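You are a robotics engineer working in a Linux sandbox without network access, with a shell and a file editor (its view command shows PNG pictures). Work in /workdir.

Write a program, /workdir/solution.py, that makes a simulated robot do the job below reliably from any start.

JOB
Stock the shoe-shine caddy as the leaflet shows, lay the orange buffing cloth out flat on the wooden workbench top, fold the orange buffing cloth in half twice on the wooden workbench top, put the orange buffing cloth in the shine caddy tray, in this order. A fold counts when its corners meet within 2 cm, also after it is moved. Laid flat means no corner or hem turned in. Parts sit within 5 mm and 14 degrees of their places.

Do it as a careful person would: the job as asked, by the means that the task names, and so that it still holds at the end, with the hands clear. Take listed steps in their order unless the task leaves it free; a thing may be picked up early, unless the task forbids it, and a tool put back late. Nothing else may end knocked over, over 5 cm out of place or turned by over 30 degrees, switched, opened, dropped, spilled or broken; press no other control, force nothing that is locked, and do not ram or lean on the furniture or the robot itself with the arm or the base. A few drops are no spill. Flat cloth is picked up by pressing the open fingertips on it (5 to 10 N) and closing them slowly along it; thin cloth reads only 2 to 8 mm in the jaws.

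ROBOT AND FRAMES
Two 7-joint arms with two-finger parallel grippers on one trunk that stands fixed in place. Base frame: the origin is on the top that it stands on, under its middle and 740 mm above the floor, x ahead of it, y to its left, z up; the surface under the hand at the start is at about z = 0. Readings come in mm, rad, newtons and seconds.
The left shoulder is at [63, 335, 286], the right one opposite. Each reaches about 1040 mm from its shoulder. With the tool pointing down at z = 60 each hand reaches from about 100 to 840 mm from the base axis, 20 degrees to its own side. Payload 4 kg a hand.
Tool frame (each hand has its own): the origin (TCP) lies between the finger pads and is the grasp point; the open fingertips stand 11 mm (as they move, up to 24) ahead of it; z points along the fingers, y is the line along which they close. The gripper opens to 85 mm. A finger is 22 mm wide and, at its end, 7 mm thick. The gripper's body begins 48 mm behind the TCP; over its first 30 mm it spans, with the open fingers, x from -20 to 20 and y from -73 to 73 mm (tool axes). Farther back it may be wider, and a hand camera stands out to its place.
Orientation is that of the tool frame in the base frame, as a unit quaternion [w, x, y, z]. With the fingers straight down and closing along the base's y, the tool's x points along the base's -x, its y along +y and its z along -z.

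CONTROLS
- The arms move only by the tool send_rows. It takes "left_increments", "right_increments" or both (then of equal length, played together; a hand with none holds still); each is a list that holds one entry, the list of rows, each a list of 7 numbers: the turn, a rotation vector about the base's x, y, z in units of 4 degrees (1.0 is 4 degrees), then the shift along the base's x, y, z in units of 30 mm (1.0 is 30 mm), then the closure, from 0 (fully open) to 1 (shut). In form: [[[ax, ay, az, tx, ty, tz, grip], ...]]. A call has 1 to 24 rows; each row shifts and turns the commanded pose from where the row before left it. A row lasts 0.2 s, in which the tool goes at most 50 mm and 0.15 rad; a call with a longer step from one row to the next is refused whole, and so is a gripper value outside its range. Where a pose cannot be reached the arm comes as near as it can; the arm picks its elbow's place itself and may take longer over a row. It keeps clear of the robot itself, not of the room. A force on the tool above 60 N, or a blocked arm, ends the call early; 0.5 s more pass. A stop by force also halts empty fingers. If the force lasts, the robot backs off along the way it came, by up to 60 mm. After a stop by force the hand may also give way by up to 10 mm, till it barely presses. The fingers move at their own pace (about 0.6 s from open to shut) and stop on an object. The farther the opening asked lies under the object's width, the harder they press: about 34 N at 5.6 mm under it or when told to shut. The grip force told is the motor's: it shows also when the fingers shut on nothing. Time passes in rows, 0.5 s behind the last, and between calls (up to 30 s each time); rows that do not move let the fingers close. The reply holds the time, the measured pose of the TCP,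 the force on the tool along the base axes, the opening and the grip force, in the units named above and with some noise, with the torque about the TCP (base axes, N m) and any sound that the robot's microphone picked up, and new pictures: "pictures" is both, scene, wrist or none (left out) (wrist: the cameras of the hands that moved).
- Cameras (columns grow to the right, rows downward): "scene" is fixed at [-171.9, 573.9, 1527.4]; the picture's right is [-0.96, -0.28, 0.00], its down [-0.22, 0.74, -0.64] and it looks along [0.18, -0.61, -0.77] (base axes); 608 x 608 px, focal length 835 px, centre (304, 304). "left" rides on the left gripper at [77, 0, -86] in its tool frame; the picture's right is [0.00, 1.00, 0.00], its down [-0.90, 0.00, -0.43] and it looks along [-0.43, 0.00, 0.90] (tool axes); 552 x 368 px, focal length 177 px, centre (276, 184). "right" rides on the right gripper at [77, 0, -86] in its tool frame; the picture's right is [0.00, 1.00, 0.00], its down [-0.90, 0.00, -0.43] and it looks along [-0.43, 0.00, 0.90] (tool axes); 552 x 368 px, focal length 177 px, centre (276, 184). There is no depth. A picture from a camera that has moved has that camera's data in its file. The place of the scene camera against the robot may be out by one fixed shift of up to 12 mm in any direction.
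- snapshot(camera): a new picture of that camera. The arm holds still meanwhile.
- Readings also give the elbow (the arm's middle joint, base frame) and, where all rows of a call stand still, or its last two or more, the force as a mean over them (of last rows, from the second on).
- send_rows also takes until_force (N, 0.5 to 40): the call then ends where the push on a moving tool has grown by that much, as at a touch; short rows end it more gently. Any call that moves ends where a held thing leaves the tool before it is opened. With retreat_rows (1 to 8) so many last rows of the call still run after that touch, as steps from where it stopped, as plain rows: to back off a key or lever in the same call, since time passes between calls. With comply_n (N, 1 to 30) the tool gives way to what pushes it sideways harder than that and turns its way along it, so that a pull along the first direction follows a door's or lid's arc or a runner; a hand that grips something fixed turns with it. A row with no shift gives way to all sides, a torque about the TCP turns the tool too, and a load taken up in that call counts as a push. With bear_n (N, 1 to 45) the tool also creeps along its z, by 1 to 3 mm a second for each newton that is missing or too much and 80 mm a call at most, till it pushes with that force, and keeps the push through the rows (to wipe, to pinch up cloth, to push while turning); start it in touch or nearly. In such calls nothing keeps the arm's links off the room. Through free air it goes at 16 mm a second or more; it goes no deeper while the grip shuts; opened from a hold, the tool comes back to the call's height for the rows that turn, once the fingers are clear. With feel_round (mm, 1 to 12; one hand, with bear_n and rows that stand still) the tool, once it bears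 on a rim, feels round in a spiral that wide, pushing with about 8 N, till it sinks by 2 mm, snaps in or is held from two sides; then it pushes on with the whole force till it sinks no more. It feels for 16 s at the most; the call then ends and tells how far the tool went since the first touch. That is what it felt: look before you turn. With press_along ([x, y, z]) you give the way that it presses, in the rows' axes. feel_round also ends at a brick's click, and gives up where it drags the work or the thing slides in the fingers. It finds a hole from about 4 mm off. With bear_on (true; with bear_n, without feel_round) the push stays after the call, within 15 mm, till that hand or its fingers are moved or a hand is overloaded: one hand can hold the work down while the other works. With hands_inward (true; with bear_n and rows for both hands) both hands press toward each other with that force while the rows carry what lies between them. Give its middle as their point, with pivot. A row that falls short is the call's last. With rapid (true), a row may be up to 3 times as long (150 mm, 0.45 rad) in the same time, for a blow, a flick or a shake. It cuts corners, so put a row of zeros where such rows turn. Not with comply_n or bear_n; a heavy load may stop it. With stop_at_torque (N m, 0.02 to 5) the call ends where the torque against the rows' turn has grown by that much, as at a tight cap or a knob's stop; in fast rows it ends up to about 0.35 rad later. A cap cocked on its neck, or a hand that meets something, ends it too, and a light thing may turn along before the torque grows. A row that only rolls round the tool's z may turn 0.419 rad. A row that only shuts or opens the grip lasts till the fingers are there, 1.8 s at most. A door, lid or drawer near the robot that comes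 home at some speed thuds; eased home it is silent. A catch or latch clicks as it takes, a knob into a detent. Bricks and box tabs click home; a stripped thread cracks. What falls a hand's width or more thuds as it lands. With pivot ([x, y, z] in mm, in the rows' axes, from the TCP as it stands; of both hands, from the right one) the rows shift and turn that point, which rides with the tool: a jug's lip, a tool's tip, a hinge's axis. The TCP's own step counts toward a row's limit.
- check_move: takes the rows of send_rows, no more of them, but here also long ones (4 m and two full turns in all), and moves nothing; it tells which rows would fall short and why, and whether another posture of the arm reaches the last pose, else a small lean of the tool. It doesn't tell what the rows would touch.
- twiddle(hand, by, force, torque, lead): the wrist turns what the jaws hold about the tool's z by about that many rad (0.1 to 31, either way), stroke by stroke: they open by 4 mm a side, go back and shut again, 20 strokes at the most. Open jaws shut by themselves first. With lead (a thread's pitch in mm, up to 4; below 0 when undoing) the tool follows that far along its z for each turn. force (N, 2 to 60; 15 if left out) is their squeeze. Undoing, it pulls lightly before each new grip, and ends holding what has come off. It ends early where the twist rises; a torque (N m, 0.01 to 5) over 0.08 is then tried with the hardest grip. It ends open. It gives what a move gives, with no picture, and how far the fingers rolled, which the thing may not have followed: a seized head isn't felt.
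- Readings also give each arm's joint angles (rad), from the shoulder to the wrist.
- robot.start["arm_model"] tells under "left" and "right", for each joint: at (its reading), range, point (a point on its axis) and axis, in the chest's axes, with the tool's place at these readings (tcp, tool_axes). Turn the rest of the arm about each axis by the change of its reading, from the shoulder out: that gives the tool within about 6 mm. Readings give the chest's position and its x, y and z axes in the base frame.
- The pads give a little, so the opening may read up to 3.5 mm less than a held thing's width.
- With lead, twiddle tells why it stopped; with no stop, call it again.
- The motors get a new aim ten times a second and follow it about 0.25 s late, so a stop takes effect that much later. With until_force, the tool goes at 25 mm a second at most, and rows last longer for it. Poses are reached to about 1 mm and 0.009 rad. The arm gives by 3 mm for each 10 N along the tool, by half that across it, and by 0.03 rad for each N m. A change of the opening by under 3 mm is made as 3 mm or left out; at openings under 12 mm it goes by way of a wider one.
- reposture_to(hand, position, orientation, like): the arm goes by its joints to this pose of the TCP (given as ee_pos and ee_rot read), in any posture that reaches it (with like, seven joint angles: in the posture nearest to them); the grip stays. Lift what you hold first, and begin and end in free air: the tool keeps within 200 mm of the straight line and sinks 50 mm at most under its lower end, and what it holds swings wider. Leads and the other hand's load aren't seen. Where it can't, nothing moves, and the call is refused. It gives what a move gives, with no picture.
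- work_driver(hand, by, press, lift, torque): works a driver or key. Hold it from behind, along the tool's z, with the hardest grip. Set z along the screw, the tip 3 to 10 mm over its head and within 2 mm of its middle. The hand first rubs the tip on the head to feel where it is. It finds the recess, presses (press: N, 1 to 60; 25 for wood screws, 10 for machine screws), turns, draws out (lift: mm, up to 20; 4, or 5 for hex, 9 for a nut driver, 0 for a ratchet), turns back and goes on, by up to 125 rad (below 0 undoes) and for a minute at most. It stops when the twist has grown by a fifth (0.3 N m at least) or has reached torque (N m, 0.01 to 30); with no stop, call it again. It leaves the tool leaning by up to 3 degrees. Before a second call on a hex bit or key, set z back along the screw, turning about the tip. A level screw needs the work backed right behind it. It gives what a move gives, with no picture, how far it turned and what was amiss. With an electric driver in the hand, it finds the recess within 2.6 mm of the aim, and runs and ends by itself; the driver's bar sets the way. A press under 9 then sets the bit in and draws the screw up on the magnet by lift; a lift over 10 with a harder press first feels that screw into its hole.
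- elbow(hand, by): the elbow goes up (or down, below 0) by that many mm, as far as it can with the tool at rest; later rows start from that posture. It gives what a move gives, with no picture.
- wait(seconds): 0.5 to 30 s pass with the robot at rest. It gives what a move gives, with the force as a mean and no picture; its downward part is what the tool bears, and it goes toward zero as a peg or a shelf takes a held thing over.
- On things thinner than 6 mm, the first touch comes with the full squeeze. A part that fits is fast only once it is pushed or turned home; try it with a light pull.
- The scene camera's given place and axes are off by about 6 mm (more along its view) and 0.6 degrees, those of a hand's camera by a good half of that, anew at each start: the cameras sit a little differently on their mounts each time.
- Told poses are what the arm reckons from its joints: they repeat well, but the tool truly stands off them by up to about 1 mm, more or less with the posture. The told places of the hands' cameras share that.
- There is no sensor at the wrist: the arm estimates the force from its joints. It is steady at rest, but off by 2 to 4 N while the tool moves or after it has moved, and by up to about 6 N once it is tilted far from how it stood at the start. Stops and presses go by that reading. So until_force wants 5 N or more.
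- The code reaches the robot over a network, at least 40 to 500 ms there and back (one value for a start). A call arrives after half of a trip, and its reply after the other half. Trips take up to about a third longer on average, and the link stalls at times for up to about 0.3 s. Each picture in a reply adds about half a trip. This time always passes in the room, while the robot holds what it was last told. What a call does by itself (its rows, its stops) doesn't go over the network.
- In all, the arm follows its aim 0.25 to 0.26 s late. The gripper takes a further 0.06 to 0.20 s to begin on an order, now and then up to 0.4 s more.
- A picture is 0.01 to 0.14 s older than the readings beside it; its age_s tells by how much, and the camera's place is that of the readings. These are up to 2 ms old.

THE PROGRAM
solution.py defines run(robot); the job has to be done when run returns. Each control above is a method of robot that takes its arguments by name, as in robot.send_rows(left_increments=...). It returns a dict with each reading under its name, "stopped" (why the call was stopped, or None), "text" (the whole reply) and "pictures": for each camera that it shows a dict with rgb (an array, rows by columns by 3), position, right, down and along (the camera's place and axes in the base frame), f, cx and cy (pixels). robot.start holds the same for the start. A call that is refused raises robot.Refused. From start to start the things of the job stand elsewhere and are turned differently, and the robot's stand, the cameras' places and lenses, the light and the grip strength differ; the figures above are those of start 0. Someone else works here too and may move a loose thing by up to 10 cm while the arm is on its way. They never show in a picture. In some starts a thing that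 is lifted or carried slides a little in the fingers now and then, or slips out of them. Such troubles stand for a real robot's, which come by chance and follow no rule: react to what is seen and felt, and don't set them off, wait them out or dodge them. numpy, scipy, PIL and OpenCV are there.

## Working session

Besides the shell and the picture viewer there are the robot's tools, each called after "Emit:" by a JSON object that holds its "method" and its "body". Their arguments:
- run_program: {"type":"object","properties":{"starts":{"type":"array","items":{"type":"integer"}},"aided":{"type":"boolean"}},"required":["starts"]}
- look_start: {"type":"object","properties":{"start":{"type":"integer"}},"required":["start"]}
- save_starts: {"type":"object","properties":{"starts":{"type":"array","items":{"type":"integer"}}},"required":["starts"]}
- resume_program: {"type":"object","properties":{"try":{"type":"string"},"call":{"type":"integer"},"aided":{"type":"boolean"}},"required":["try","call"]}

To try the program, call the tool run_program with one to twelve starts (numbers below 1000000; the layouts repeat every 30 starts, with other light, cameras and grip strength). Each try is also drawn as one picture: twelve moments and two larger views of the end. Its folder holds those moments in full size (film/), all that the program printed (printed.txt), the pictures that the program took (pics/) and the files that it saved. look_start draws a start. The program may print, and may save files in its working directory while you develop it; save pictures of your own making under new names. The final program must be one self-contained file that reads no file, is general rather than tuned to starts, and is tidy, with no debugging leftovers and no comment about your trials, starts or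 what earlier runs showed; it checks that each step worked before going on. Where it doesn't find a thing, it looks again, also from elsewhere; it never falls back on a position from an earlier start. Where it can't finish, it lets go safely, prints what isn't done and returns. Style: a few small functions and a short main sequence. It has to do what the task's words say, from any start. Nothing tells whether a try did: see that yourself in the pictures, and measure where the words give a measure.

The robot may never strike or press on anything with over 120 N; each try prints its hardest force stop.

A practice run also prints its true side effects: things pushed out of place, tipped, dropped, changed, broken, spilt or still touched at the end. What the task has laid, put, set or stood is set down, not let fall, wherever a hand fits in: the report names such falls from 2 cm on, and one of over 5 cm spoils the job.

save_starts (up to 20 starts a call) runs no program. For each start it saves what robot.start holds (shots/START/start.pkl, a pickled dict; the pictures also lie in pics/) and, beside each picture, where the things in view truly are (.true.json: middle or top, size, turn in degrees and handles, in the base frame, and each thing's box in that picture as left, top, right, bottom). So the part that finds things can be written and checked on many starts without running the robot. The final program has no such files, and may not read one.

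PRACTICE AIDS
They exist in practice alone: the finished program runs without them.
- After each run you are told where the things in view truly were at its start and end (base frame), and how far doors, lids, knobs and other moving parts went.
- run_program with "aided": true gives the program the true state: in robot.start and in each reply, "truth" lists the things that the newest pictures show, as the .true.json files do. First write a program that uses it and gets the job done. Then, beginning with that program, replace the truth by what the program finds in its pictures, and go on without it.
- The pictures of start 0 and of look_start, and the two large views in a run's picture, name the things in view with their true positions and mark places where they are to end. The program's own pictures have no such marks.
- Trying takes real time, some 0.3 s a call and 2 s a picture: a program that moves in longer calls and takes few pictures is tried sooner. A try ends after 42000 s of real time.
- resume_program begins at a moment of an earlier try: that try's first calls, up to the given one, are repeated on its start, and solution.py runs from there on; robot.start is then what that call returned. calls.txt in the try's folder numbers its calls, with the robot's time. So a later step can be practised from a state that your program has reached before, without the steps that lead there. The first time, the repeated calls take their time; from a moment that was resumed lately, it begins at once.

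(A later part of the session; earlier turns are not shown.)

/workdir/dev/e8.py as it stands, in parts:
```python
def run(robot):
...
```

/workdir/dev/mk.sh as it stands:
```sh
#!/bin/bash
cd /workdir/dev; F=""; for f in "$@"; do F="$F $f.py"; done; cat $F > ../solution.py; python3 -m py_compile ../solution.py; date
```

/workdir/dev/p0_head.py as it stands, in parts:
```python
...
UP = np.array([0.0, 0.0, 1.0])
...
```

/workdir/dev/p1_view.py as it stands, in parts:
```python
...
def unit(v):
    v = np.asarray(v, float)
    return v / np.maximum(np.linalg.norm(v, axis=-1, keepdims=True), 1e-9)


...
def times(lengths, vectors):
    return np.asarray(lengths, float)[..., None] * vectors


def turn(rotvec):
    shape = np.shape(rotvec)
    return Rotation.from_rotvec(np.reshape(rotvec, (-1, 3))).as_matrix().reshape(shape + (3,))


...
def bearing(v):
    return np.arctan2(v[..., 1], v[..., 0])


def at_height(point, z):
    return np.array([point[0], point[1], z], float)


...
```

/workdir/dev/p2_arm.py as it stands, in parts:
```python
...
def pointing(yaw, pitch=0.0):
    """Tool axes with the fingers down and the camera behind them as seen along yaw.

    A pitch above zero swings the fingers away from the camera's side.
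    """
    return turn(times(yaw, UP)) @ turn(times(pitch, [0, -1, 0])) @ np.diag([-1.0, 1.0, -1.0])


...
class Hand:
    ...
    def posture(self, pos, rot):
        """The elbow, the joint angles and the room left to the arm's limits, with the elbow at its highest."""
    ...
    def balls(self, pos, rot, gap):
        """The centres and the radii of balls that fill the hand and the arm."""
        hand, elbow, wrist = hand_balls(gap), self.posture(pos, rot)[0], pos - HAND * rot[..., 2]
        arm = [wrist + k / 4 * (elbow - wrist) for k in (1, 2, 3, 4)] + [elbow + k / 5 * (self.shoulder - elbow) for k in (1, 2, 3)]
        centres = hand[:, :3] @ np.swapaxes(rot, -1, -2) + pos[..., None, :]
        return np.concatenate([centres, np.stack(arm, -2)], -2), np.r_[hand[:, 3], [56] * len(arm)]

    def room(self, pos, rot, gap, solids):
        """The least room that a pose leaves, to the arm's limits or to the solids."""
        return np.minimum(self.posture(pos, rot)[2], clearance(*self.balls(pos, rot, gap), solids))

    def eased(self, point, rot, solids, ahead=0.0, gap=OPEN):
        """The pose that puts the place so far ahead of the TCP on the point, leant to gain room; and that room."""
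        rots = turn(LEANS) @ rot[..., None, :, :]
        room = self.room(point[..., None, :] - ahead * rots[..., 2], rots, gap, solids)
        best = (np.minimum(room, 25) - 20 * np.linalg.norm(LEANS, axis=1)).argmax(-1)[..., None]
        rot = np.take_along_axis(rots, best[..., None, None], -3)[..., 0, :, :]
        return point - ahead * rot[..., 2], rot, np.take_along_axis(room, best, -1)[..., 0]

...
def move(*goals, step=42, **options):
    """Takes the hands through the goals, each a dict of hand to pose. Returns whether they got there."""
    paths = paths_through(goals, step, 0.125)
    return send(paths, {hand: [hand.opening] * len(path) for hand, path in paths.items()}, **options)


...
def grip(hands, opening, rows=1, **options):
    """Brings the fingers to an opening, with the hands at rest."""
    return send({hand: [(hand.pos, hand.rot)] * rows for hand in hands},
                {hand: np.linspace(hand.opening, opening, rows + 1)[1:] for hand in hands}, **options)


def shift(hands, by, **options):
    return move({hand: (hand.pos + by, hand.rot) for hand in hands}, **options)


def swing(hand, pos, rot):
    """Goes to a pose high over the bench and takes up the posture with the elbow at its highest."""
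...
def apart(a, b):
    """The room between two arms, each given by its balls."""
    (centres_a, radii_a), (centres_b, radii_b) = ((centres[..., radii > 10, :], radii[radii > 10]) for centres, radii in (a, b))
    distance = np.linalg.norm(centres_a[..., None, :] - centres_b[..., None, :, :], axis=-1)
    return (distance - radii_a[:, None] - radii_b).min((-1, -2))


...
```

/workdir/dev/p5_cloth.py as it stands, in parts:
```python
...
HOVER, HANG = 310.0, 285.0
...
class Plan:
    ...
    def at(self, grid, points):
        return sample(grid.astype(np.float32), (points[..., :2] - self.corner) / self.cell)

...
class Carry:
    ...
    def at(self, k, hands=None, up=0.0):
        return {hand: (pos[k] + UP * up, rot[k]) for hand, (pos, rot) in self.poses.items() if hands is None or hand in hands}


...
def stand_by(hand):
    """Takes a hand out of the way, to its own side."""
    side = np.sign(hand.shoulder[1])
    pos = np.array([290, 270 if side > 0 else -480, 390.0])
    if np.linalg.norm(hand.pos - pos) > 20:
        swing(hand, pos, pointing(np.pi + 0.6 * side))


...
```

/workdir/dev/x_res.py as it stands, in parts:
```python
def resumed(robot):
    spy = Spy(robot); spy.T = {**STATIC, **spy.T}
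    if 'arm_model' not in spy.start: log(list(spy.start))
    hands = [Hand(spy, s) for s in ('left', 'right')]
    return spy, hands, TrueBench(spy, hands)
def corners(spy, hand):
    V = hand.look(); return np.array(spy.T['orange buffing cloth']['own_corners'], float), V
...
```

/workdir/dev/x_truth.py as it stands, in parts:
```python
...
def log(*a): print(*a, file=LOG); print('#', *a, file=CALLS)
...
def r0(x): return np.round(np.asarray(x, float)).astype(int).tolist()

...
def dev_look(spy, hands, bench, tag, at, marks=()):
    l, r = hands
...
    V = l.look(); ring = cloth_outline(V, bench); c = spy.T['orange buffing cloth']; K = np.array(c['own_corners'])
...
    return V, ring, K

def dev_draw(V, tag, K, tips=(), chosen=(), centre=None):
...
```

```bash
cd /workdir; cat dev/p5_cloth.py
```

```text
# ---------------------------------------------------------------- cloth

CLOTH = 300.0
PINCH_GAP = 42.0
INSET = 26.0
HOVER, HANG = 310.0, 285.0
OFFSETS, OFFSET_COSTS = np.pi * np.array([0.5, 0.25, -0.25, 0]), [0, 8, 8, 16]


class Plan:
    """The bench seen from above, as a grid."""

    def __init__(self, cell):
        self.cell, self.corner = cell, np.array([-100.0, -600.0])
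        rows, columns = np.mgrid[:int(1100 / cell), :int(800 / cell)]
        self.points = self.place(np.stack([columns, rows], -1))

    def place(self, pixels):
        xy = self.corner + np.asarray(pixels, float) * self.cell
        return np.concatenate([xy, np.full_like(xy[..., :1], 3.0)], -1)

    def at(self, grid, points):
        return sample(grid.astype(np.float32), (points[..., :2] - self.corner) / self.cell)

    def draw(self, view):
        return sample(view.rgb.astype(np.float32), view.project(self.points))


PLAN = Plan(2.0)


def redness(rgb):
    return np.log((rgb[..., 0] + 6.0) / (rgb[..., 1] + 6.0))


def cloth_outline(view, bench):
    top = cv2.GaussianBlur(PLAN.draw(view), (0, 0), 0.8)
    red = redness(top)
    wood = np.median(red[(bench.clear > 10) & (top.sum(-1) > 0) & (red > 0.08)])
    labels, count = ndimage.label(ndimage.binary_opening((red > wood + 0.14) & (bench.clear > -25), iterations=2))
    if count == 0:
        return None
    mask = labels == 1 + np.bincount(labels.ravel())[1:].argmax()
    contour = max(cv2.findContours(mask.astype(np.uint8), cv2.RETR_EXTERNAL, cv2.CHAIN_APPROX_NONE)[0], key=len)
    ring = PLAN.place(ndimage.gaussian_filter1d(contour[:, 0].astype(float), 1.0, axis=0, mode='wrap'))
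    run = np.r_[0, np.cumsum(np.linalg.norm(np.roll(ring, -1, 0) - ring, axis=1))]
    even = np.arange(0, run[-1], 2.0)
    ring = np.stack([np.interp(even, run[:-1], ring[:, k], period=run[-1]) for k in range(3)], 1)
    return ring if area_of(ring) > 0 else ring[::-1]


def area_of(ring):
    return np.cross(ring, np.roll(ring, -1, 0))[:, 2].sum() / 2


def tips_of(ring):
    """The outline's points that stick out: where each is, its inward bearing and how like a corner it is."""
    def opening(near, far):
        ahead, behind = np.roll(ring, -far, 0) - np.roll(ring, -near, 0), np.roll(ring, far, 0) - np.roll(ring, near, 0)
        return np.arctan2(np.cross(ahead, behind)[:, 2], (ahead * behind).sum(1)) % (2 * np.pi), ahead

    sharp = opening(0, 12)[0]
    (short, ahead), (long, _) = opening(4, 16), opening(4, 36)
    picks = np.flatnonzero((sharp == ndimage.minimum_filter1d(sharp, 21, mode='wrap')) & (sharp < 2.6))
    likeness = np.exp(-((short - np.pi / 2) / 0.45) ** 2) * (0.5 + 0.5 * np.exp(-((long - np.pi / 2) / 0.3) ** 2))
    return [(ring[k], bearing(ahead[k]) + short[k] / 2, likeness[k] + 0.3 * (np.pi - sharp[k])) for k in picks]


class Carry:
    """A way to move the cloth: each hand's poses, from over its pinch, through the pinch, along its track."""

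    def __init__(self, merit, poses):
        self.merit, self.poses = merit, poses

    def at(self, k, hands=None, up=0.0):
        return {hand: (pos[k] + UP * up, rot[k]) for hand, (pos, rot) in self.poses.items() if hands is None or hand in hands}


def pinches_at(hand, point, yaws, solids):
    """For each yaw, the best pose in which the fingertips stand on the point, and its merit."""
    pitches = np.array([0, 0.2, -0.2, 0.4, -0.4, 0.6, -0.6])
    rot = pointing(yaws[:, None], pitches)
    pos = point - tip_ahead(PINCH_GAP) * rot[..., 2] + times(11 * abs(np.sin(pitches)) + 1, UP)
    room = np.min([hand.room(pos + UP * up, rot, PINCH_GAP, solids) for up in (0, 80)], axis=0)
    merit = np.where(room > 6, np.minimum(room, 25) - 30 * abs(pitches), -np.inf)
    best = np.arange(len(yaws)), merit.argmax(1)
    return pos[best], rot[best], merit[best]


def holds_for(hand, spot, track, solids, other=None):
    """A hand's best ways to pinch at a spot (point, bearing) and follow a track (points, turns of the cloth there).

    Other is the spot and the track of the other hand, to which this one leaves room.
    """
    yaws = spot[1] + np.r_[OFFSETS, OFFSETS + np.pi]
    beside = [Solid(other[0][0] + UP * 230, [35, 0, 170])] if other else []
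    pos, rot, merit = pinches_at(hand, spot[0], yaws, solids + beside)
    kept = merit > -np.inf
    yaws, pos, rot, merit = yaws[kept], pos[kept], rot[kept], (merit - np.tile(OFFSET_COSTS, 2))[kept]
    if not kept.any():
        return pos, rot, merit
    points, others = (np.r_[[at_height(job[0][0], HOVER)], job[1][0]] for job in ((spot, track), other or (spot, track)))
    beside = [Solid(others[:, None, None] + UP * 230, [35, 0, 170])] if other else []
    way = hand.eased(points, turn(np.r_[[0 * UP], track[1]]) @ pointing(yaws)[:, None], solids + beside, tip_ahead(0), 20)
    pos, rot, room = np.insert(way[0], 1, pos, axis=1), np.insert(way[1], 1, rot, axis=1), way[2].min(1)
    unwinds = abs(np.diff(hand.posture(pos, rot)[1][..., 6])).max(1) > np.pi
    merit = np.where((room > 5) & ~unwinds, merit + np.minimum(room, 25) - 30 * (1 + rot[..., 2, 2]).mean(1), -np.inf)
    best = [k for k in np.argsort(-merit)[:4] if merit[k] > -np.inf]
    return pos[best], rot[best], merit[best]


def carries_for(hands, spots, tracks, solids):
    """The ways in which one hand for each spot can take it along its track."""
    jobs, found = list(zip(spots, tracks)), []
    if len(jobs) == 1:
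        return [Carry(merit, {hand: (pos, rot)}) for hand in hands for pos, rot, merit in zip(*holds_for(hand, *jobs[0], solids))]
    for first, second in (hands, hands[::-1]):
        if unit(first.shoulder - second.shoulder) @ unit(tracks[0][0][-1] - tracks[1][0][-1]) < -0.3:
            continue
        a, b = holds_for(first, *jobs[0], solids, jobs[1]), holds_for(second, *jobs[1], solids, jobs[0])
        if len(a[2]) and len(b[2]):
            room = apart(first.balls(a[0][:, None], a[1][:, None], PINCH_GAP), second.balls(b[0], b[1], PINCH_GAP)).min(-1)
            merit = a[2][:, None] + b[2] + 0.6 * np.minimum(room, 70)
            i, j = np.unravel_index(np.where(room > 15, merit, -np.inf).argmax(), merit.shape)
            if room[i, j] > 15:
                found.append(Carry(merit[i, j], {first: (a[0][i], a[1][i]), second: (b[0][j], b[1][j])}))
                found[-1].room = room[i, j]
    return found


def stand_by(hand):
    """Takes a hand out of the way, to its own side."""
    side = np.sign(hand.shoulder[1])
    pos = np.array([290, 270 if side > 0 else -480, 390.0])
    if np.linalg.norm(hand.pos - pos) > 20:
        swing(hand, pos, pointing(np.pi + 0.6 * side))


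def get_ready(hands, carries):
    """Takes the hands over the pinches of the best carry that the arms can follow, and returns it."""
    for carry in sorted(carries, key=lambda carry: -carry.merit)[:5]:
        for hand in hands:
            if hand not in carry.poses:
                stand_by(hand)
        steps = len(next(iter(carry.poses.values()))[0])
        if all([swing(hand, *carry.at(0)[hand]) for hand in hands if hand in carry.poses]) and can_move(
                *(carry.at(k) for k in range(1, steps))):
            return carry
        for hand in hands[::-1]:
            stand_by(hand)
    return None


def pinch(carry):
    """Presses the open fingertips on the cloth and shuts them. Returns the hands that then hold cloth."""
    hands = list(carry.poses)
    for force in (7, 10):
        for hand in hands:
            hand.opening = PINCH_GAP
        if move(carry.at(1, hands, 80)) and move(carry.at(1, hands, 4), step=20):
            grip(hands, PINCH_GAP, rows=3, bear_n=force)
            grip(hands, 0, rows=7, bear_n=force)
        hands = [hand for hand in hands if not 0.6 < hand.gap < 30]
        if not hands:
            break
        grip(hands, PINCH_GAP)
    if hands:
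        move(carry.at(1, hands, 80), carry.at(0, hands))
    return [hand for hand in carry.poses if hand not in hands]


def let_go(hands, solids, opening=40):
    grip(hands, opening, rows=3)
    shift(hands, UP * 40, step=14)
    move({hand: hand.eased(at_height(hand.pos, HOVER), hand.rot, solids, gap=opening)[:2] for hand in hands})


def corner_spot(square, front, side):
    """Where a corner of a square is held, and the bearing from there into the cloth."""
    reach = CLOTH / 2 - INSET * 0.707
    return square.world([front * reach, side * reach, 1]), square.yaw + np.arctan2(-side, -front)


def squares_on(bench, hands):
    """Places where the cloth can lie flat, best first; the cloth is drawn in along each frame's x."""
    rim = np.array([(CLOTH / 2 * x, CLOTH / 2 * y, 0) for x, y in product(np.linspace(-1, 1, 9), repeat=2)])
    centres = PLAN.points[::5, ::5].reshape(-1, 3)
    centres = centres[(np.linalg.norm(centres - bench.middle, axis=1) < 260) & (PLAN.at(bench.clear, centres) > 100)]
    found = []
    for yaw in np.arange(24) * np.pi / 12:
        room, run_up = (PLAN.at(bench.clear, centres[:, None] + rim @ turn(UP * yaw).T - back * heading(yaw)).min(1)
                        for back in (0, 70))
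        merit = 1.5 * np.minimum(room, 25) + 0.15 * np.clip(run_up, -70, 10) - 0.05 * np.linalg.norm(centres - bench.middle, axis=1)
        tried = []
        for _ in range(3):
            square = Frame(*centres[merit.argmax(), :2], yaw)
            spots = [corner_spot(square, 1, side) for side in (1, -1)]
            tracks = [laying_track(spot, square, side) for spot, side in zip(spots, (1, -1))]
            tried += [(carry.merit + merit.max(), merit.max(), square) for carry in carries_for(hands, spots, tracks, bench.solids)]
            merit[np.linalg.norm(centres - square.origin, axis=1) < 45] = -1e3
        found += sorted(tried, key=lambda entry: -entry[0])[:1]
    return [entry[1:] for entry in sorted(found, key=lambda entry: -entry[0])]


def laying_track(spot, square, side):
    """How a held corner goes from where it is lifted to a leading corner of the square."""
    reach = CLOTH / 2 - INSET * 0.707
    lifted = at_height(spot[0], HANG)
    points = square.world([[reach - back, side * reach, z] for back, z in ((280, HANG), (160, 170), (30, 25), (0, 5))])
    by = wrapped(square.yaw + np.pi + side * np.pi / 4 - spot[1])
    return np.r_[[lifted, (lifted + points[0]) / 2], points], times([0, by / 2] + [by] * 4, UP)


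def spreads_for(hands, bench, tips):
    spots = [(at_height(point, 1) + INSET * heading(inward), inward) for point, inward, _ in tips]
    found = []
    for (merit, square), pair in product(bench.squares[:12], (spots, spots[::-1])):
        swing_by = wrapped(square.yaw + np.pi / 2 - bearing(pair[0][0] - pair[1][0]))
        if abs(swing_by) < 2.0:
            tracks = [laying_track(spot, square, side) for spot, side in zip(pair, (1, -1))]
            twist = sum(max(0, abs(track[1][-1, 2] - swing_by) - 0.8) for track in tracks)
            for carry in carries_for(hands, pair, tracks, bench.solids):
                carry.merit += merit - 5 * abs(swing_by) - 15 * twist
                carry.square = square
                found.append(carry)
    return found


def drags_for(hands, bench, tip):
    """The ways to lift the cloth by one tip and trail it out along a diagonal of a square."""
    spot, found = (at_height(tip[0], 1) + INSET * heading(tip[1]), tip[1]), []
    for (merit, square), slant in product(bench.squares[:12], (np.pi / 4, -np.pi / 4)):
        way = heading(square.yaw + slant)
        points = [square.origin + along * way + z * UP for along, z in ((-220, 390), (-50, 200), (130, 25), (160, 5))]
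        lifted, by = at_height(spot[0], 390), wrapped(square.yaw + slant + np.pi - spot[1])
        track = np.r_[[lifted, (lifted + points[0]) / 2], points], times([0, by / 2] + [by] * 4, UP)
        for carry in carries_for(hands, [spot], [track], bench.solids):
            carry.merit += merit + 40 * abs(way[1]) - 3 * abs(by)
            carry.square = square; carry.room = 0
            found.append(carry)
    return found


def spread(carry, solids):
    """Picks the cloth up, stretches it between the hands and draws it onto the square. Returns the span."""
    held = pinch(carry)
    if len(held) < len(carry.poses):
        if held:
            let_go(held, solids)
        return -1
    if len(held) == 1:
        move(carry.at(1, held, 60), *(carry.at(k) for k in range(2, 8)), step=30)
        let_go(held, solids)
        return 0
    way = unit(np.subtract(*(pos[-1] for pos, _ in carry.poses.values())) * [1, 1, 0])
    outward = dict(zip(carry.poses, (way, -way)))
    planned = np.linalg.norm(np.subtract(*(pos[-1] for pos, _ in carry.poses.values())))
    span = min(np.linalg.norm(held[0].pos - held[-1].pos), planned) if len(held) == 2 else planned

    def at(k, width):
        return {hand: (pos + outward[hand] * (width - planned) / 2, rot) for hand, (pos, rot) in carry.at(k, held).items()}

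    move(carry.at(1, held, 60), step=20)
    move(carry.at(2, held), at(4, max(span, 190)))
    if len(held) == 2:
        widest = next((width for width in (360, 330, 300, 270) if all(
            hand.room(*pose, 30, solids) > 8 for k in range(4, 8) for hand, pose in at(k, width).items())), planned + 10)
        taut = not move(at(4, widest), step=10, until_force=5)
        span = np.linalg.norm(np.subtract(*(hand.pos + 24 * hand.rot[:, 2] for hand in held))) - 8 * taut
    move(*(at(k, span) for k in range(4, 8)), step=25)
    let_go(held, solids)
    return span


def folds_for(hands, bench, spots, goals, height, roll=0.0):
    """The ways to carry the spots over to the goals on a low arc."""
    tracks = []
    for (start, _), goal in zip(spots, goals):
        shares = np.array([0.1, 0.3, 0.5, 0.7, 0.9, 1.0])
        points = start + times(shares, goal - start) + times(np.array([0.3, 0.78, 1.0, 0.78, 0.3, 0]) * height + 7, UP)
        tracks.append((points, times(roll * shares, unit(np.cross(UP, goal - start)))))
    return carries_for(hands, spots, tracks, bench.solids)


def fold(carry, solids):
    held = pinch(carry)
    if len(held) == len(carry.poses):
        move(*(carry.at(k) for k in range(2, 8)), step=20)
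    if held:
        let_go(held, solids)
    return len(held) == len(carry.poses)
```

```bash
cd /workdir; cat dev/x_truth.py dev/x_s0.py dev/x_res.py dev/x_flat.py dev/e6.py dev/e7.py dev/e8.py
```

```text
# ---- dev only: truth bookkeeping, logging
LOG = open('log.txt', 'w', buffering=1); CALLS = open('moves.txt', 'w', buffering=1)
def log(*a): print(*a, file=LOG); print('#', *a, file=CALLS)
class Spy:
    def __init__(s, robot):
        s.r = robot; s.start = robot.start; s.Refused = robot.Refused; s.T = {}; s.t = 0; s.n = 0; s.note(robot.start)
    def note(s, rep):
        for t in rep.get('truth') or []: s.T[t['name']] = t
        s.t = rep.get('time_s', s.t); s.last = rep
        for l in rep['text'].split('\n'):
            if l and not l.startswith(('time_s', 'left_', 'right_', 'chest', 'taken', 'left joints', 'right joints')) and 'changed by as much' not in l and 'every row' not in l:
                log('  !', s.t, l.replace('out of reach, approached as far as the arm can', 'short')[:150])
        return rep
    def __getattr__(s, name):
        def call(**k):
            import sys
            try: rep = s.note(getattr(s.r, name)(**k))
            except s.Refused as e: log('  ! refused', name, str(e)[:150]); raise
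            s.n += 1; f = sys._getframe(1); who = []
            while f and len(who) < 2:
                if f.f_code.co_name not in ('send', 'move', 'grip', 'shift', '<listcomp>', '<genexpr>'): who.append(f.f_code.co_name)
                f = f.f_back
            hs = [h for h in ('left', 'right') if (h + '_increments' in k or k.get('hand') == h) and h + '_ee_pos' in rep]
            print(s.n, s.t, '<'.join(who), name[:4], {a: b for a, b in k.items() if np.isscalar(b) and a != 'hand'} or '', 'STOP' if rep.get('stopped') else '',
                  *[f"{h[0]}{np.round(rep[h + '_ee_pos'], 1).tolist()} F{r0(rep[h + '_contact_force'])} g{rep[h + '_finger_gap']}" for h in hs], file=CALLS)
            return rep
        return call

class TrueShirt:
    def __init__(s, t):
        m = np.zeros(PLAN.points.shape[:2], np.uint8); P = np.array(t['corners'] + t['own_corners'] + [t['neck']])[:, :2]
        cv2.fillPoly(m, [cv2.convexHull(((P - PLAN.corner) / 2).astype(np.int32))], 1); s.d = (ndimage.distance_transform_edt(m == 0) * 2).astype('f4')
    def distance(s, p): return np.maximum(999 - PLAN.at(999 - s.d, p) - np.where(p[..., 2] < 40, 18, 0), p[..., 2] - 150)

def r0(x): return np.round(np.asarray(x, float)).astype(int).tolist()

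class TrueBench:
    def __init__(s, spy, hands):
        T = spy.T; L = T['caddy leaflet']; F = Frame(*L['centre'][:2], np.radians(L['yaw']))
        W = T['wooden workbench top']; B = Frame(*W['top'][:2], np.radians(W['yaw']))
        C = Frame(145, -535, -np.pi / 2) if W['yaw'] < -60 else Frame(410, -558, -np.pi / 4); s.caddy = C
        s.solids = robot_solids(hands) + [Solid(F.world([0, -20, 132]), [210, 3, 153], F.axes @ turn([-0.524, 0, 0])), Solid(C.world([55, 0, 22]), [175, 155, 22], C.axes),
            TrueShirt(T['blue work t-shirt']), Solid(C.world([65, -110, 50]), [40, 20, 55], C.axes)]
        flat = s.solids + [Solid(F.world([0, 0, 0]), [210, 96, 10], F.axes)]
        s.clear = np.minimum(np.min([o.distance(PLAN.points) for o in flat], 0), -Solid(B.origin, [725, 395, 900], B.axes).distance(PLAN.points))
        s.clear = ndimage.distance_transform_edt(s.clear > 0) * 2 - ndimage.distance_transform_edt(s.clear <= 0) * 2
        s.middle = np.array([230, -40, 0.]); s.squares = squares_on(s, hands)

def dev_look(spy, hands, bench, tag, at, marks=()):
    l, r = hands
    stand_by(r); swing(l, *l.eased(at_height(at, 420), pointing(1.6), bench.solids)[:2]); grip([l], OPEN)
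    V = l.look(); ring = cloth_outline(V, bench); c = spy.T['orange buffing cloth']; K = np.array(c['own_corners'])
    log(tag, 't', spy.t, 'own', r0(K), 'open', c['lies_open'], 'top', c['top_z'], 'area', round(area_of(ring) / 280 ** 2, 2))
    return V, ring, K

def dev_draw(V, tag, K, tips=(), chosen=(), centre=None):
    c = K.mean(0) if centre is None else centre
    I, J = np.meshgrid(np.arange(400), np.arange(400)); X = np.stack([c[0] + (200 - J) * 1.2, c[1] + (200 - I) * 1.2, I * 0 + 3], -1)
    im = sample(V.rgb, V.project(X))[:, :, ::-1].copy(); px = lambda p: (int(round(200 - (p[1] - c[1]) / 1.2)), int(round(200 - (p[0] - c[0]) / 1.2)))
    for i, k in enumerate(K): cv2.circle(im, px(k), 2, (255, 0, 0), -1); cv2.putText(im, str(i), px(k), 0, .45, (255, 0, 0), 1)
    for p, a, q in tips: cv2.line(im, px(p), px(p + 26 * heading(a)), (0, 255, 0), 1); cv2.putText(im, '%.1f' % q, px(p - 22 * heading(a) + [0, 10, 0]), 0, .35, (0, 0, 0), 1)
    for p, a, q in chosen: cv2.circle(im, px(p + 26 * heading(a)), 6, (255, 255, 255), 1)
    cv2.imwrite(f'top_{tag}.png', im)

STATIC = {'wooden workbench top': {'name': 'wooden workbench top', 'top': [340.0, -340.0, 0.0], 'size': [1450.0, 790.0], 'yaw': -90.0}, 'blue work t-shirt': {'name': 'blue work t-shirt', 'centre': [482.0, 143.0, 44.0], 'corners': [[567.0, 42.0, 2.0], [545.0, 218.0, 61.0], [392.0, 214.0, 3.0], [417.0, -5.0, 7.0]], 'top_z': 144.0, 'own_corners': [[388.0, 135.0, 4.0], [492.0, 161.0, 2.0], [401.0, 14.0, 12.0], [413.0, 202.0, 1.0]], 'lies_open': 0.12, 'neck': [592.0, 111.0, 4.0], 'box': [295, 102, 414, 199]}, 'caddy leaflet': {'name': 'caddy leaflet', 'centre': [479.0, -377.0, 133.0], 'size': [420.0, 193.0, 265.0], 'yaw': -105.0, 'tilt': 0, 'foot_top_z': [0.0, 265.0], 'box': [0, 74, 235, 252]}}

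def resumed(robot):
    spy = Spy(robot); spy.T = {**STATIC, **spy.T}
    if 'arm_model' not in spy.start: log(list(spy.start))
    hands = [Hand(spy, s) for s in ('left', 'right')]
    return spy, hands, TrueBench(spy, hands)
def corners(spy, hand):
    V = hand.look(); return np.array(spy.T['orange buffing cloth']['own_corners'], float), V
def crop(V, p, k=2.5, n=220):
    m = V.project(p); return cv2.warpAffine(V.rgb, np.array([[k, 0, n / 2 - k * m[0]], [0, k, n / 2 - k * m[1]]]), (n, n), flags=cv2.INTER_CUBIC)[:, :, ::-1]

def flatten(spy, hands, bench, tag, at, n=6):
    last = []
    for k in range(n):
        V, ring, K = dev_look(spy, hands, bench, f'{tag}{k}', at); tips = tips_of(ring)
        sides = np.linalg.norm(K - np.roll(K, 1, 0), axis=1)
        if spy.T['orange buffing cloth']['lies_open'] > 0.9 and sides.min() > 266:
            dev_draw(V, f'{tag}{k}', K, tips, (), ring.mean(0)); return K
        def worth(p):
            d = np.linalg.norm(p[0][0] - p[1][0]); same = sum(any(np.linalg.norm((t[0] - q)[:2]) < 60 for q in last) for t in p)
            return p[0][2] + p[1][2] + min(d, 270) / 150 - max(d - 300, 0) / 60 - 0.4 * same ** 2
        found = []
        for pair in sorted(combinations(tips, 2), key=worth, reverse=True)[:6]:
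            for c in spreads_for(hands, bench, pair): c.merit += 100 * worth(pair); c.pair = pair; found.append(c)
        if area_of(ring) < 0.33 * 280 ** 2 or not found or max(c.merit for c in found) < 330:
            found = []
            for tip in sorted(tips, key=lambda t: -t[2])[:3]:
                for c in drags_for(hands, bench, tip): c.merit += 100 * tip[2]; c.pair = [tip]; found.append(c)
        c = get_ready(hands, found)
        dev_draw(V, f'{tag}{k}', K, tips, c.pair if c else (), ring.mean(0))
        if not c: log('no plan', len(found)); return
        span = spread(c, bench.solids); at = c.square.origin; last = [p[-1] for p, _ in c.poses.values()]
        log(' square', r0(at[:2]), round(np.degrees(c.square.yaw)), 'n', len(found), 'merit', round(c.merit), 'room', round(c.room), 'span', round(span))

def begin(robot):
    spy = Spy(robot); hands = [Hand(spy, s) for s in ('left', 'right')]
    move({h: h.eased(at_height(h.pos, 380), h.rot, robot_solids(hands))[:2] for h in hands})
    stand_by(hands[1]); hands[1].look()
    swing(hands[0], np.array([230, -100, 420.]), pointing(0)); hands[0].look()
    return spy, hands, TrueBench(spy, hands)

def fold1(spy, hands, bench, K, roll=0.0, height=105):
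    found = []
    for k in range(4):
        A, B, C, D = np.roll(K * [1, 1, 0] + UP, -k, 0); ins = lambda p, a, b: p + INSET * 0.707 * (unit(a - p) + unit(b - p))
        spots = [(ins(A, B, D), bearing(unit(B - A) + unit(D - A))), (ins(B, A, C), bearing(unit(A - B) + unit(C - B)))]
        for c in folds_for(hands, bench, spots, [ins(D, A, C), ins(C, B, D)], height, roll): c.k = k; found.append(c)
    c = get_ready(hands, found)
    if not c: log("no fold plan"); return None, None
    ok = fold(c, bench.solids)
    V, ring, K2 = dev_look(spy, hands, bench, 'f1', K.mean(0)); dev_draw(V, 'f1', K2, centre=ring.mean(0))
    A, B, C, D = np.roll(K2, -c.k, 0); u = unit(np.roll(K, -c.k, 0)[3] - np.roll(K, -c.k, 0)[0]); M = np.array([u, unit(B - A)])
    log('fold1', ok, 'miss (along, across)', r0(M @ (A - D)), r0(M @ (B - C)), 'slid', r0(M @ (D - np.roll(K, -c.k, 0)[3])), r0(M @ (C - np.roll(K, -c.k, 0)[2])))
    return np.roll(K2, -c.k, 0), u

def fold2(spy, hands, bench, K, u, two=False, roll=0.0):
    P, Q = ((K[0] + K[3]) / 2) * [1, 1, 0] + UP, ((K[1] + K[2]) / 2) * [1, 1, 0] + UP; found = []
    for a, b in ((P, Q), (Q, P)):
        w = unit(b - a)
        if two: found += folds_for(hands, bench, [(a + 18 * w - d * u, bearing(w + s * u)) for d, s in ((18, -1), (118, 1))], [b - 18 * w - d * u for d in (18, 118)], 105, roll)
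        else: found += folds_for(hands, bench, [(a + 24 * w - 60 * u, bearing(w))], [b - 24 * w - 60 * u], 105, roll)
    c = get_ready(hands, found); ok = c and fold(c, bench.solids)
    V, ring, K2 = dev_look(spy, hands, bench, 'f2', K.mean(0) - 70 * u); dev_draw(V, 'f2', K2, centre=ring.mean(0))
    log('fold2', ok, 'spread', r0([np.linalg.norm(a - b) for a, b in combinations(K2, 2)]))
    return K2


def flatten(spy, hands, bench, tag, at, n=6):
    last = []
    for k in range(n):
        V, ring, K = dev_look(spy, hands, bench, f'{tag}{k}', at); tips = tips_of(ring)
        sides = np.linalg.norm(K - np.roll(K, 1, 0), axis=1)
        if spy.T['orange buffing cloth']['lies_open'] > 0.9 and sides.min() > 266:
            dev_draw(V, f'{tag}{k}', K, tips, (), ring.mean(0)); return K
        def worth(p):
            d = np.linalg.norm(p[0][0] - p[1][0]); same = sum(any(np.linalg.norm((t[0] - q)[:2]) < 60 for q in last) for t in p)
            return p[0][2] + p[1][2] + min(d, 270) / 150 - max(d - 300, 0) / 60 - 0.4 * same ** 2
        found = []
        for pair in sorted(combinations(tips, 2), key=worth, reverse=True)[:6]:
            for c in spreads_for(hands, bench, pair): c.merit += 100 * worth(pair); c.pair = pair; found.append(c)
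        if area_of(ring) < 0.33 * 280 ** 2 or not found or max(c.merit for c in found) < 330:
            found = []
            for tip in sorted(tips, key=lambda t: -t[2])[:3]:
                for c in drags_for(hands, bench, tip): c.merit += 100 * tip[2]; c.pair = [tip]; found.append(c)
        c = get_ready(hands, found)
        dev_draw(V, f'{tag}{k}', K, tips, c.pair if c else (), ring.mean(0))
        if not c: log('no plan', len(found)); return
        span = spread(c, bench.solids); at = c.square.origin; last = [p[-1] for p, _ in c.poses.values()]
        log(' square', r0(at[:2]), round(np.degrees(c.square.yaw)), 'n', len(found), 'merit', round(c.merit), 'room', round(c.room), 'span', round(span))

def begin(robot):
    spy = Spy(robot); hands = [Hand(spy, s) for s in ('left', 'right')]
    move({h: h.eased(at_height(h.pos, 380), h.rot, robot_solids(hands))[:2] for h in hands})
    stand_by(hands[1]); hands[1].look()
    swing(hands[0], np.array([230, -100, 420.]), pointing(0)); hands[0].look()
    return spy, hands, TrueBench(spy, hands)

def fold1(spy, hands, bench, K, roll=0.0, height=105):
    found = []
    for k in range(4):
        A, B, C, D = np.roll(K * [1, 1, 0] + UP, -k, 0); ins = lambda p, a, b: p + INSET * 0.707 * (unit(a - p) + unit(b - p))
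        spots = [(ins(A, B, D), bearing(unit(B - A) + unit(D - A))), (ins(B, A, C), bearing(unit(A - B) + unit(C - B)))]
        for c in folds_for(hands, bench, spots, [ins(D, A, C), ins(C, B, D)], height, roll): c.k = k; found.append(c)
    c = get_ready(hands, found)
    if not c: log("no fold plan"); return None, None
    ok = fold(c, bench.solids)
    V, ring, K2 = dev_look(spy, hands, bench, 'f1', K.mean(0)); dev_draw(V, 'f1', K2, centre=ring.mean(0))
    A, B, C, D = np.roll(K2, -c.k, 0); u = unit(np.roll(K, -c.k, 0)[3] - np.roll(K, -c.k, 0)[0]); M = np.array([u, unit(B - A)])
    log('fold1', ok, 'miss (along, across)', r0(M @ (A - D)), r0(M @ (B - C)), 'slid', r0(M @ (D - np.roll(K, -c.k, 0)[3])), r0(M @ (C - np.roll(K, -c.k, 0)[2])))
    return np.roll(K2, -c.k, 0), u

def fold2(spy, hands, bench, K, u, two=False, roll=0.0):
    P, Q = ((K[0] + K[3]) / 2) * [1, 1, 0] + UP, ((K[1] + K[2]) / 2) * [1, 1, 0] + UP; found = []
    for a, b in ((P, Q), (Q, P)):
        w = unit(b - a)
        if two: found += folds_for(hands, bench, [(a + 18 * w - d * u, bearing(w + s * u)) for d, s in ((18, -1), (118, 1))], [b - 18 * w - d * u for d in (18, 118)], 105, roll)
        else: found += folds_for(hands, bench, [(a + 24 * w - 60 * u, bearing(w))], [b - 24 * w - 60 * u], 105, roll)
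    c = get_ready(hands, found); ok = c and fold(c, bench.solids)
    V, ring, K2 = dev_look(spy, hands, bench, 'f2', K.mean(0) - 70 * u); dev_draw(V, 'f2', K2, centre=ring.mean(0))
    log('fold2', ok, 'spread', r0([np.linalg.norm(a - b) for a, b in combinations(K2, 2)]))
    return K2

def run(robot):
    spy, hands, bench = begin(robot)
    K = flatten(spy, hands, bench, 'a', spy.T['orange buffing cloth']['centre'], 7)
    if K is not None:
        K, u = fold1(spy, hands, bench, K)
        if K is not None: fold2(spy, hands, bench, K, u)

def resumed(robot):
    spy = Spy(robot); spy.T = {**STATIC, **spy.T}
    if 'arm_model' not in spy.start: log(list(spy.start))
    hands = [Hand(spy, s) for s in ('left', 'right')]
    return spy, hands, TrueBench(spy, hands)
def shots(spy, tag):
    P = {c: spy.snapshot(camera=c)['pictures'][c] for c in ('scene', 'left', 'right')}; c = spy.T['orange buffing cloth']; log(tag, r0(c['own_corners']), c['top_z'])
    v = View(P['scene']); m = v.project(c['centre']); sc = cv2.warpAffine(v.rgb, np.array([[1.3, 0, 184 - 1.3 * m[0]], [0, 1.3, 184 - 1.3 * m[1]]]), (368, 368), flags=cv2.INTER_CUBIC)
    cv2.imwrite(f'seq_{tag}.png', np.vstack([sc, P['left']['rgb'][:300, 92:460], P['right']['rgb'][:300, 92:460]])[:, :, ::-1])
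def run(robot):
    spy, hands, bench = resumed(robot); hands[0].look(); K = np.array(spy.T['orange buffing cloth']['own_corners'], float); found = []
    for k in range(4):
        A, B, C, D = np.roll(K * [1, 1, 0] + UP, -k, 0); ins = lambda p, a, b: p + INSET * 0.707 * (unit(a - p) + unit(b - p))
        spots = [(ins(A, B, D), bearing(unit(B - A) + unit(D - A))), (ins(B, A, C), bearing(unit(A - B) + unit(C - B)))]
        for c in folds_for(hands, bench, spots, [ins(D, A, C), ins(C, B, D)], 105): c.k = k; found.append(c)
    c = get_ready(hands, found); held = pinch(c); shots(spy, '1')
    for k in (3, 4, 5, 7): move(*[c.at(j) for j in range(2 if k == 3 else 6 if k == 7 else k, k + 1)], step=20); shots(spy, str(k))
    grip(held, 40, rows=3); shift(held, UP * 40, step=14); shots(spy, '8')

def run(robot):
    spy, hands, bench = resumed(robot); l, r = hands
    K, V = corners(spy, l); stand_by(l); cols = []
    for n, (g, inset, off) in enumerate([(24, 16, 90), (30, 13, 90), (18, 11, 90), (42, 8, 90), (30, 6, 90), (24, 18, 0), (36, 16, 0), (24, 18, 45), (16, 16, 90)]):
        b = bearing(K.mean(0) - K[0]); p = at_height(K[0], 2) + inset * heading(b)
        pos, rot, merit = pinches_at(r, p, np.array([b + np.radians(off), b + np.radians(off) + np.pi]), bench.solids)
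        k = 0 if n else merit.argmax(); k = int(np.argmin([np.linalg.norm(between(r.rot, q)) for q in rot])) if n else k; rot = rot[k]; pos = p - rot[:, 2] * tip_ahead(g)
        if n == 0: swing(r, pos + UP * 300, rot)
        r.opening = g; move({r: (pos + UP * 40, rot)}); move({r: (pos + UP * 4, rot)}, step=15)
        grip([r], g, rows=3, bear_n=7); grip([r], 0, rows=5, bear_n=7); g1 = r.gap; z1 = r.pos[2]
        shift([r], UP * 45 + 15 * heading(b), step=15); K1, V1 = corners(spy, r); tip = r.pos + 24 * r.rot[:, 2]; g2 = r.gap
        move({r: (pos + UP * 6, rot)}, step=15); grip([r], g + 6, rows=3); shift([r], UP * 40, step=14); K2, V2 = corners(spy, r)
        M = turn(-UP * b); log(n, (g, inset, off), 'z', round(z1, 1), 'gap', g1, g2, 'corner-tip', r0(M @ (K1[0] - tip)), 'after', r0(M @ (K2[0] - K[0])), 'body moved', r0(M @ (K2[2] - K[2])))
        cols.append(np.vstack([crop(V1, tip, 2), crop(V2, p)])); K = K2
    cv2.imwrite('seq.png', np.hstack(cols))
```

```bash
cd /workdir; cat > dev/x_fold.py <<'EOF'

def plan_fold(hands, bench, jobs, gap, lean0, lean1, height, zrel):
    """jobs: (start, goal, ridge bearing, yaw change) per hand"""
    S = np.linspace(0, 1, 9); best = None
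    for order in ([hands, hands[::-1]] if len(jobs) == 2 else [[h] for h in hands]):
        for flips in product((0, np.pi), repeat=len(jobs)):
            P = {}; room = []
            for h, (a, b, ridge, dy), fl in zip(order, jobs, flips):
                ax = unit(np.cross(UP, b - a)); s = (1 - np.cos(np.pi * S)) / 4 + S / 2
                pts = a + times(s, b - a) + times(height * np.sin(np.pi * S) + zrel * S, UP)
                rot = turn(times(-lean0 + (lean0 + lean1) * S, ax)) @ pointing(ridge + fl + dy * S)
                pos = pts - 24 * rot[..., 2] + times(11 * abs(rot[..., 2, 0]) + 4 * abs(rot[..., 2, 1]), UP); P[h] = pos, rot
                room.append(h.room(pos, rot, gap, bench.solids).min() - 500 * (abs(np.diff(h.posture(pos, rot)[1][:, 6])).max() > np.pi))
            if len(P) == 2: room.append(apart(*[h.balls(*P[h], gap) for h in P]).min() - 15)
            if best is None or min(room) > best[0]: best = min(room), P
    return best

def do_fold(spy, hands, bench, P, gap, force=7, open_to=None, tag=''):
    hs = list(P); at = lambda k, up=0: {h: (P[h][0][k] + UP * up, P[h][1][k]) for h in hs}
    for h in hands:
        if h not in hs: stand_by(h)
    for h in hs: swing(h, *h.eased(P[h][0][0] + UP * 250, P[h][1][0], bench.solids)[:2]); h.opening = gap
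    move(at(0, 60)); move(at(0, 4), step=18)
    grip(hs, gap, rows=3, bear_n=force); grip(hs, 0, rows=5, bear_n=force); g = [h.gap for h in hs]
    ok = move(at(0, 12), *(at(k) for k in range(1, 9)), step=20); g2 = [h.gap for h in hs]
    K = corners(spy, hs[0])[0]; log(tag, 'gaps', g, g2, ok)
    grip(hs, open_to or gap + 6, rows=3); shift(hs, UP * 40, step=14)
    move({h: h.eased(at_height(h.pos, HOVER), h.rot, bench.solids)[:2] for h in hs})
    return K

def fold_a(spy, hands, bench, K, gap=24, a=13, b=13, ridge=45, yaw=0, lean0=0, lean1=0, height=105, zrel=6, over=0, force=7, wide=0, only=None):
    found = []
    for k in range(4) if only is None else [only]:
        A, B, C, D = np.roll(K * [1, 1, 0] + UP * 1, -k, 0); jobs = []
        for p, q, o in ((A, D, B), (B, C, A)):
            d, e = unit(q - p), unit(o - p); sg = np.sign(np.cross(d, e)[2])
            jobs.append((p + a * d + b * e, q - (a - over) * d + (b - wide) * e, bearing(d) + sg * np.radians(ridge), sg * np.radians(yaw)))
        found.append((*plan_fold(hands, bench, jobs, gap, np.radians(lean0), np.radians(lean1), height, zrel), k))
    log('rooms', [round(f[0]) for f in found]); room, P, k = max(found, key=lambda f: f[0])
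    Kh = np.roll(do_fold(spy, hands, bench, P, gap, force), -k, 0); K0 = np.roll(K, -k, 0)
    V, ring, K2 = dev_look(spy, hands, bench, 'f1', K.mean(0)); dev_draw(V, 'f1', K2, centre=ring.mean(0))
    A, B, C, D = K2 = np.roll(K2, -k, 0); u = unit((K0[3] - K0[0]) * [1, 1, 0]); e = np.cross(UP, u) * np.sign(np.cross(u, B - A)[2]); M, N = np.array([u, e, UP]), np.array([u, -e, UP])
    log('FOLD1 k', k, 'held', r0(M @ (Kh[0] - Kh[3])), r0(N @ (Kh[1] - Kh[2])), 'miss', r0(M @ (A - D)), r0(N @ (B - C)), 'slid', r0(M @ (D - K0[3]))[:2], r0(N @ (C - K0[2]))[:2], 'top', spy.T['orange buffing cloth']['top_z'])
    return K2, u
EOF
cat > dev/ex.sh <<'EOF'
#!/bin/bash
# usage: ex.sh "python statements using spy,hands,bench,K"
cd /workdir/dev; printf '\ndef run(robot):\n    spy, hands, bench = resumed(robot); K = corners(spy, hands[0])[0]\n    %s\n' "$1" > e9.py
./mk.sh p0_head p1_view p2_arm p5_cloth x_truth x_s0 x_res x_fold e9 >/dev/null
EOF
chmod +x dev/ex.sh; cat dev/mock.py dev/last.sh dev/tops.py dev/mont.py; dev/ex.sh "fold_a(spy, hands, bench, K)"; ls runs | tail -5
```

```text
# smoke test: kinematic robot, pictures = stored picture warped over the bench plane
import sys,os,pickle,runpy,time,numpy as np,cv2
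from scipy.spatial.transform import Rotation as Rot
sys.path.insert(0,'/workdir/dev');from rect import load
class Mock:
    class Refused(Exception):pass
    def __init__(s,n):
        s.start=pickle.load(open(f'/workdir/shots/{n}/start.pkl','rb'));s.D,s.T=load(n);s.start['truth']=list(s.T.values());s.S=dict(s.start);s.n=0
        s.cam={}
        for h in('left','right'):
            P=s.start['pictures'][h];R=s.rot(h);s.cam[h]={k:R.T@(P[k]-(np.array(s.S[h+'_ee_pos']) if k=='position' else 0)) for k in('position','right','down','along')}
    def rot(s,h): return Rot.from_quat(np.roll(s.S[h+'_ee_rot'],-1)).as_matrix()
    def rep(s): s.n+=1;s.S['time_s']=s.n;s.S['text']='';s.S['stopped']=None;return dict(s.S)
    def send_rows(s,**k):
        for h in('left','right'):
            if h+'_increments' not in k: continue
            rows=k[h+'_increments'][0];assert 1<=len(rows)<=24
            import json;json.dumps(k)
            for r in rows:
                r=np.array(r);assert np.linalg.norm(r[3:6])*30<=50 and np.radians(np.linalg.norm(r[:3])*4)<=.15 and 0<=r[6]<=1,r
                s.S[h+'_ee_pos']=list(s.S[h+'_ee_pos']+r[3:6]*30);s.S[h+'_ee_rot']=list(np.roll(Rot.from_matrix(Rot.from_rotvec(np.radians(r[:3]*4)).as_matrix()@s.rot(h)).as_quat(),1))
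                s.S[h+'_finger_gap']=max(85*(1-r[6]),3)
        return s.rep()
    def reposture_to(s,hand,position,orientation,like):
        import json;json.dumps([position,orientation,like])
        s.S[hand+'_ee_pos']=position;s.S[hand+'_ee_rot']=orientation;return s.rep()
    def wait(s,seconds): return s.rep()
    def check_move(s,**k): return {'text':'','stopped':None}
    def snapshot(s,camera):
        R=s.rot(camera);P=dict(s.start['pictures'][camera])
        for k,v in s.cam[camera].items(): P[k]=R@v+(np.array(s.S[camera+'_ee_pos']) if k=='position' else 0)
        d=min((d for d in s.D if d['side']==camera),key=lambda d:np.linalg.norm(d['pic']['position']-P['position']))['pic']
        I,J=np.meshgrid(np.arange(552),np.arange(368));ray=((I-275.5)/P['f'])[...,None]*P['right']+((J-183.5)/P['f'])[...,None]*P['down']+P['along']
        X=P['position']+ray*(-P['position'][2]/np.minimum(ray[...,2:],-1e-3))-d['position'];w=np.maximum(X@d['along'],1)
        P['rgb']=cv2.remap(d['rgb'],(275.5+d['f']*(X@d['right'])/w).astype('f4'),(183.5+d['f']*(X@d['down'])/w).astype('f4'),1,borderMode=cv2.BORDER_REPLICATE)
        return {'pictures':{camera:P},'text':'taken','stopped':None,'truth':list(s.T.values())}
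os.makedirs('/tmp/mock',exist_ok=True);os.chdir('/tmp/mock');t=time.time()
m=Mock(int(sys.argv[1]));runpy.run_path('/workdir/solution.py')['run'](m);print('calls',m.n,'cpu',round(time.time()-t))
#!/bin/bash
# last.sh n cols scale : montage of the last n pictures of the newest run
R=$(ls -d /workdir/runs/* | tail -1); date; echo $R
python3 /workdir/dev/mont.py $2 $3 $(ls $R/pics/*.png | grep -v 000_ | grep -E "${4:-.}" | tail -$1)
import sys,glob,cv2,numpy as np,os
# tops.py run [scale] : one row of top views per start
R=sorted(glob.glob(f'/workdir/runs/{sys.argv[1]}*'),key=lambda r:int(r.split('start')[1]));sc=float(sys.argv[2]) if len(sys.argv)>2 else .55
pat=sys.argv[3] if len(sys.argv)>3 else 'top_*'
rows=[]
for r in R:
    F=sorted(glob.glob(r+f'/{pat}.png'));row=[]
    for f in F:
        i=cv2.resize(cv2.imread(f),None,fx=sc,fy=sc,interpolation=cv2.INTER_AREA);cv2.putText(i,r.split('start')[1]+':'+f.split('/')[-1][4:-4],(3,14),0,.45,(0,255,0),1);row.append(i)
    if row: rows.append(row)
n=min(max(map(len,rows)),int(1900/rows[0][0].shape[1]));out=[]
for row in rows:
    for k in range(0,len(row),n): out.append(np.hstack((row[k:k+n]+[row[0]*0]*n)[:n]))
cv2.imwrite('/workdir/view/a.jpg',np.vstack(out),[1,90])
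import sys,cv2,numpy as np,glob
# mont.py cols scale files...
cols=int(sys.argv[1]);sc=float(sys.argv[2]);fs=sys.argv[3:]
ims=[cv2.imread(f) for f in fs]
H=max(i.shape[0] for i in ims);W=max(i.shape[1] for i in ims)
out=[]
for f,i in zip(fs,ims):
    o=np.zeros((H,W,3),np.uint8);o[:i.shape[0],:i.shape[1]]=i
    o=cv2.resize(o,None,fx=sc,fy=sc,interpolation=cv2.INTER_CUBIC if sc>1 else cv2.INTER_AREA)
    cv2.putText(o,f.split('/')[-1][:-4],(5,18),0,0.55,(0,255,0),2);out.append(o)
while len(out)%cols: out.append(out[0]*0)
cv2.imwrite('/workdir/view/a.jpg',np.vstack([np.hstack(out[k:k+cols]) for k in range(0,len(out),cols)]),[1,90])
012_start4
012_start5
012_start7
013_start0
014_start0
```

Emit:
{"method": "resume_program", "body": {"try": "012_start0", "call": 75, "aided": true}}

```text
start 0: the program ran to its end; ended at 251 s after 16 calls; force stops 0; side effects: none; picture: runs/015_start0/film.png
truly, at the start (base frame, mm): black polish tin middle [50.0, -776.0, 21.0], turned -118.0 degrees; tan polish tin middle [200.0, -712.0, 24.0], turned -90.0 degrees; leather cream bottle middle [117.0, -712.0, 48.0], turned -90.0 degrees; polish dauber middle [282.0, -753.0, 55.0], turned -126.0 degrees; orange buffing cloth middle [165.0, -146.0, 23.0], its own corners [[127.0, -121.0, 1.0], [72.0, -190.0, 13.0], [191.0, -102.0, 31.0], [194.0, -26.0, 1.0]], 22% lying open; wooden workbench top top [340.0, -340.0, 0.0], turned -90.0 degrees; shine caddy tray top [181.0, -535.0, 18.0], turned -90.0 degrees; shining board middle [145.0, -590.0, 6.0], turned -90.0 degrees; blue work t-shirt middle [482.0, 143.0, 44.0], its own corners (two of the hem, then the upper outer ends) [[388.0, 135.0, 4.0], [492.0, 161.0, 2.0], [401.0, 14.0, 12.0], [413.0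, 202.0, 1.0]], the middle of its top edge [592.0, 111.0, 4.0], 12% lying open; wooden shine caddy middle [145.0, -535.0, 28.0], turned -90.0 degrees; caddy leaflet middle [479.0, -377.0, 133.0], turned -105.0 degrees
truly, at the end (base frame, mm): black polish tin middle [50.0, -776.0, 21.0], turned -118.0 degrees; tan polish tin middle [200.0, -712.0, 24.0], turned -90.0 degrees; leather cream bottle middle [117.0, -712.0, 48.0], turned -90.0 degrees; polish dauber middle [282.0, -753.0, 55.0], turned -126.0 degrees; orange buffing cloth middle [190.0, 81.0, 8.0], its own corners [[39.0, 124.0, 17.0], [267.0, -45.0, 1.0], [318.0, 219.0, 1.0], [38.0, 134.0, 1.0]], 54% lying open; wooden workbench top top [340.0, -340.0, 0.0], turned -90.0 degrees; shine caddy tray top [181.0, -535.0, 18.0], turned -90.0 degrees; caddy leaflet middle [479.0, -377.0, 133.0], turned -105.0 degrees; wooden shine caddy middle [145.0, -535.0, 28.0], turned -90.0 degrees; shining board middle [145.0, -590.0, 6.0], turned -90.0 degrees
```

```bash
cd /workdir; d=$(ls -d runs/* | tail -1); echo $d; cat $d/log.txt
```

```text
runs/015_start0
rooms [-31, -32, -33, -67]
  ! 235.8 left hand short: row 22 (row 22: joint 4 at its end (1 is at the shoulder); short by 12.0 mm and 0.0 rad)
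 gaps [2.4, 0.0] [2.4, 0.0] False
f1 t 250.7 own [[39, 124, 17], [267, -45, 1], [318, 219, 1], [38, 134, 1]] open 0.54 top 41.0 area 0.61
FOLD1 k 0 held [-44, 5, 48] [-237, 127, 0] miss [-10, -2, 16] [-237, 127, 0] slid [2, -4] [-4, -9] top 41.0
```

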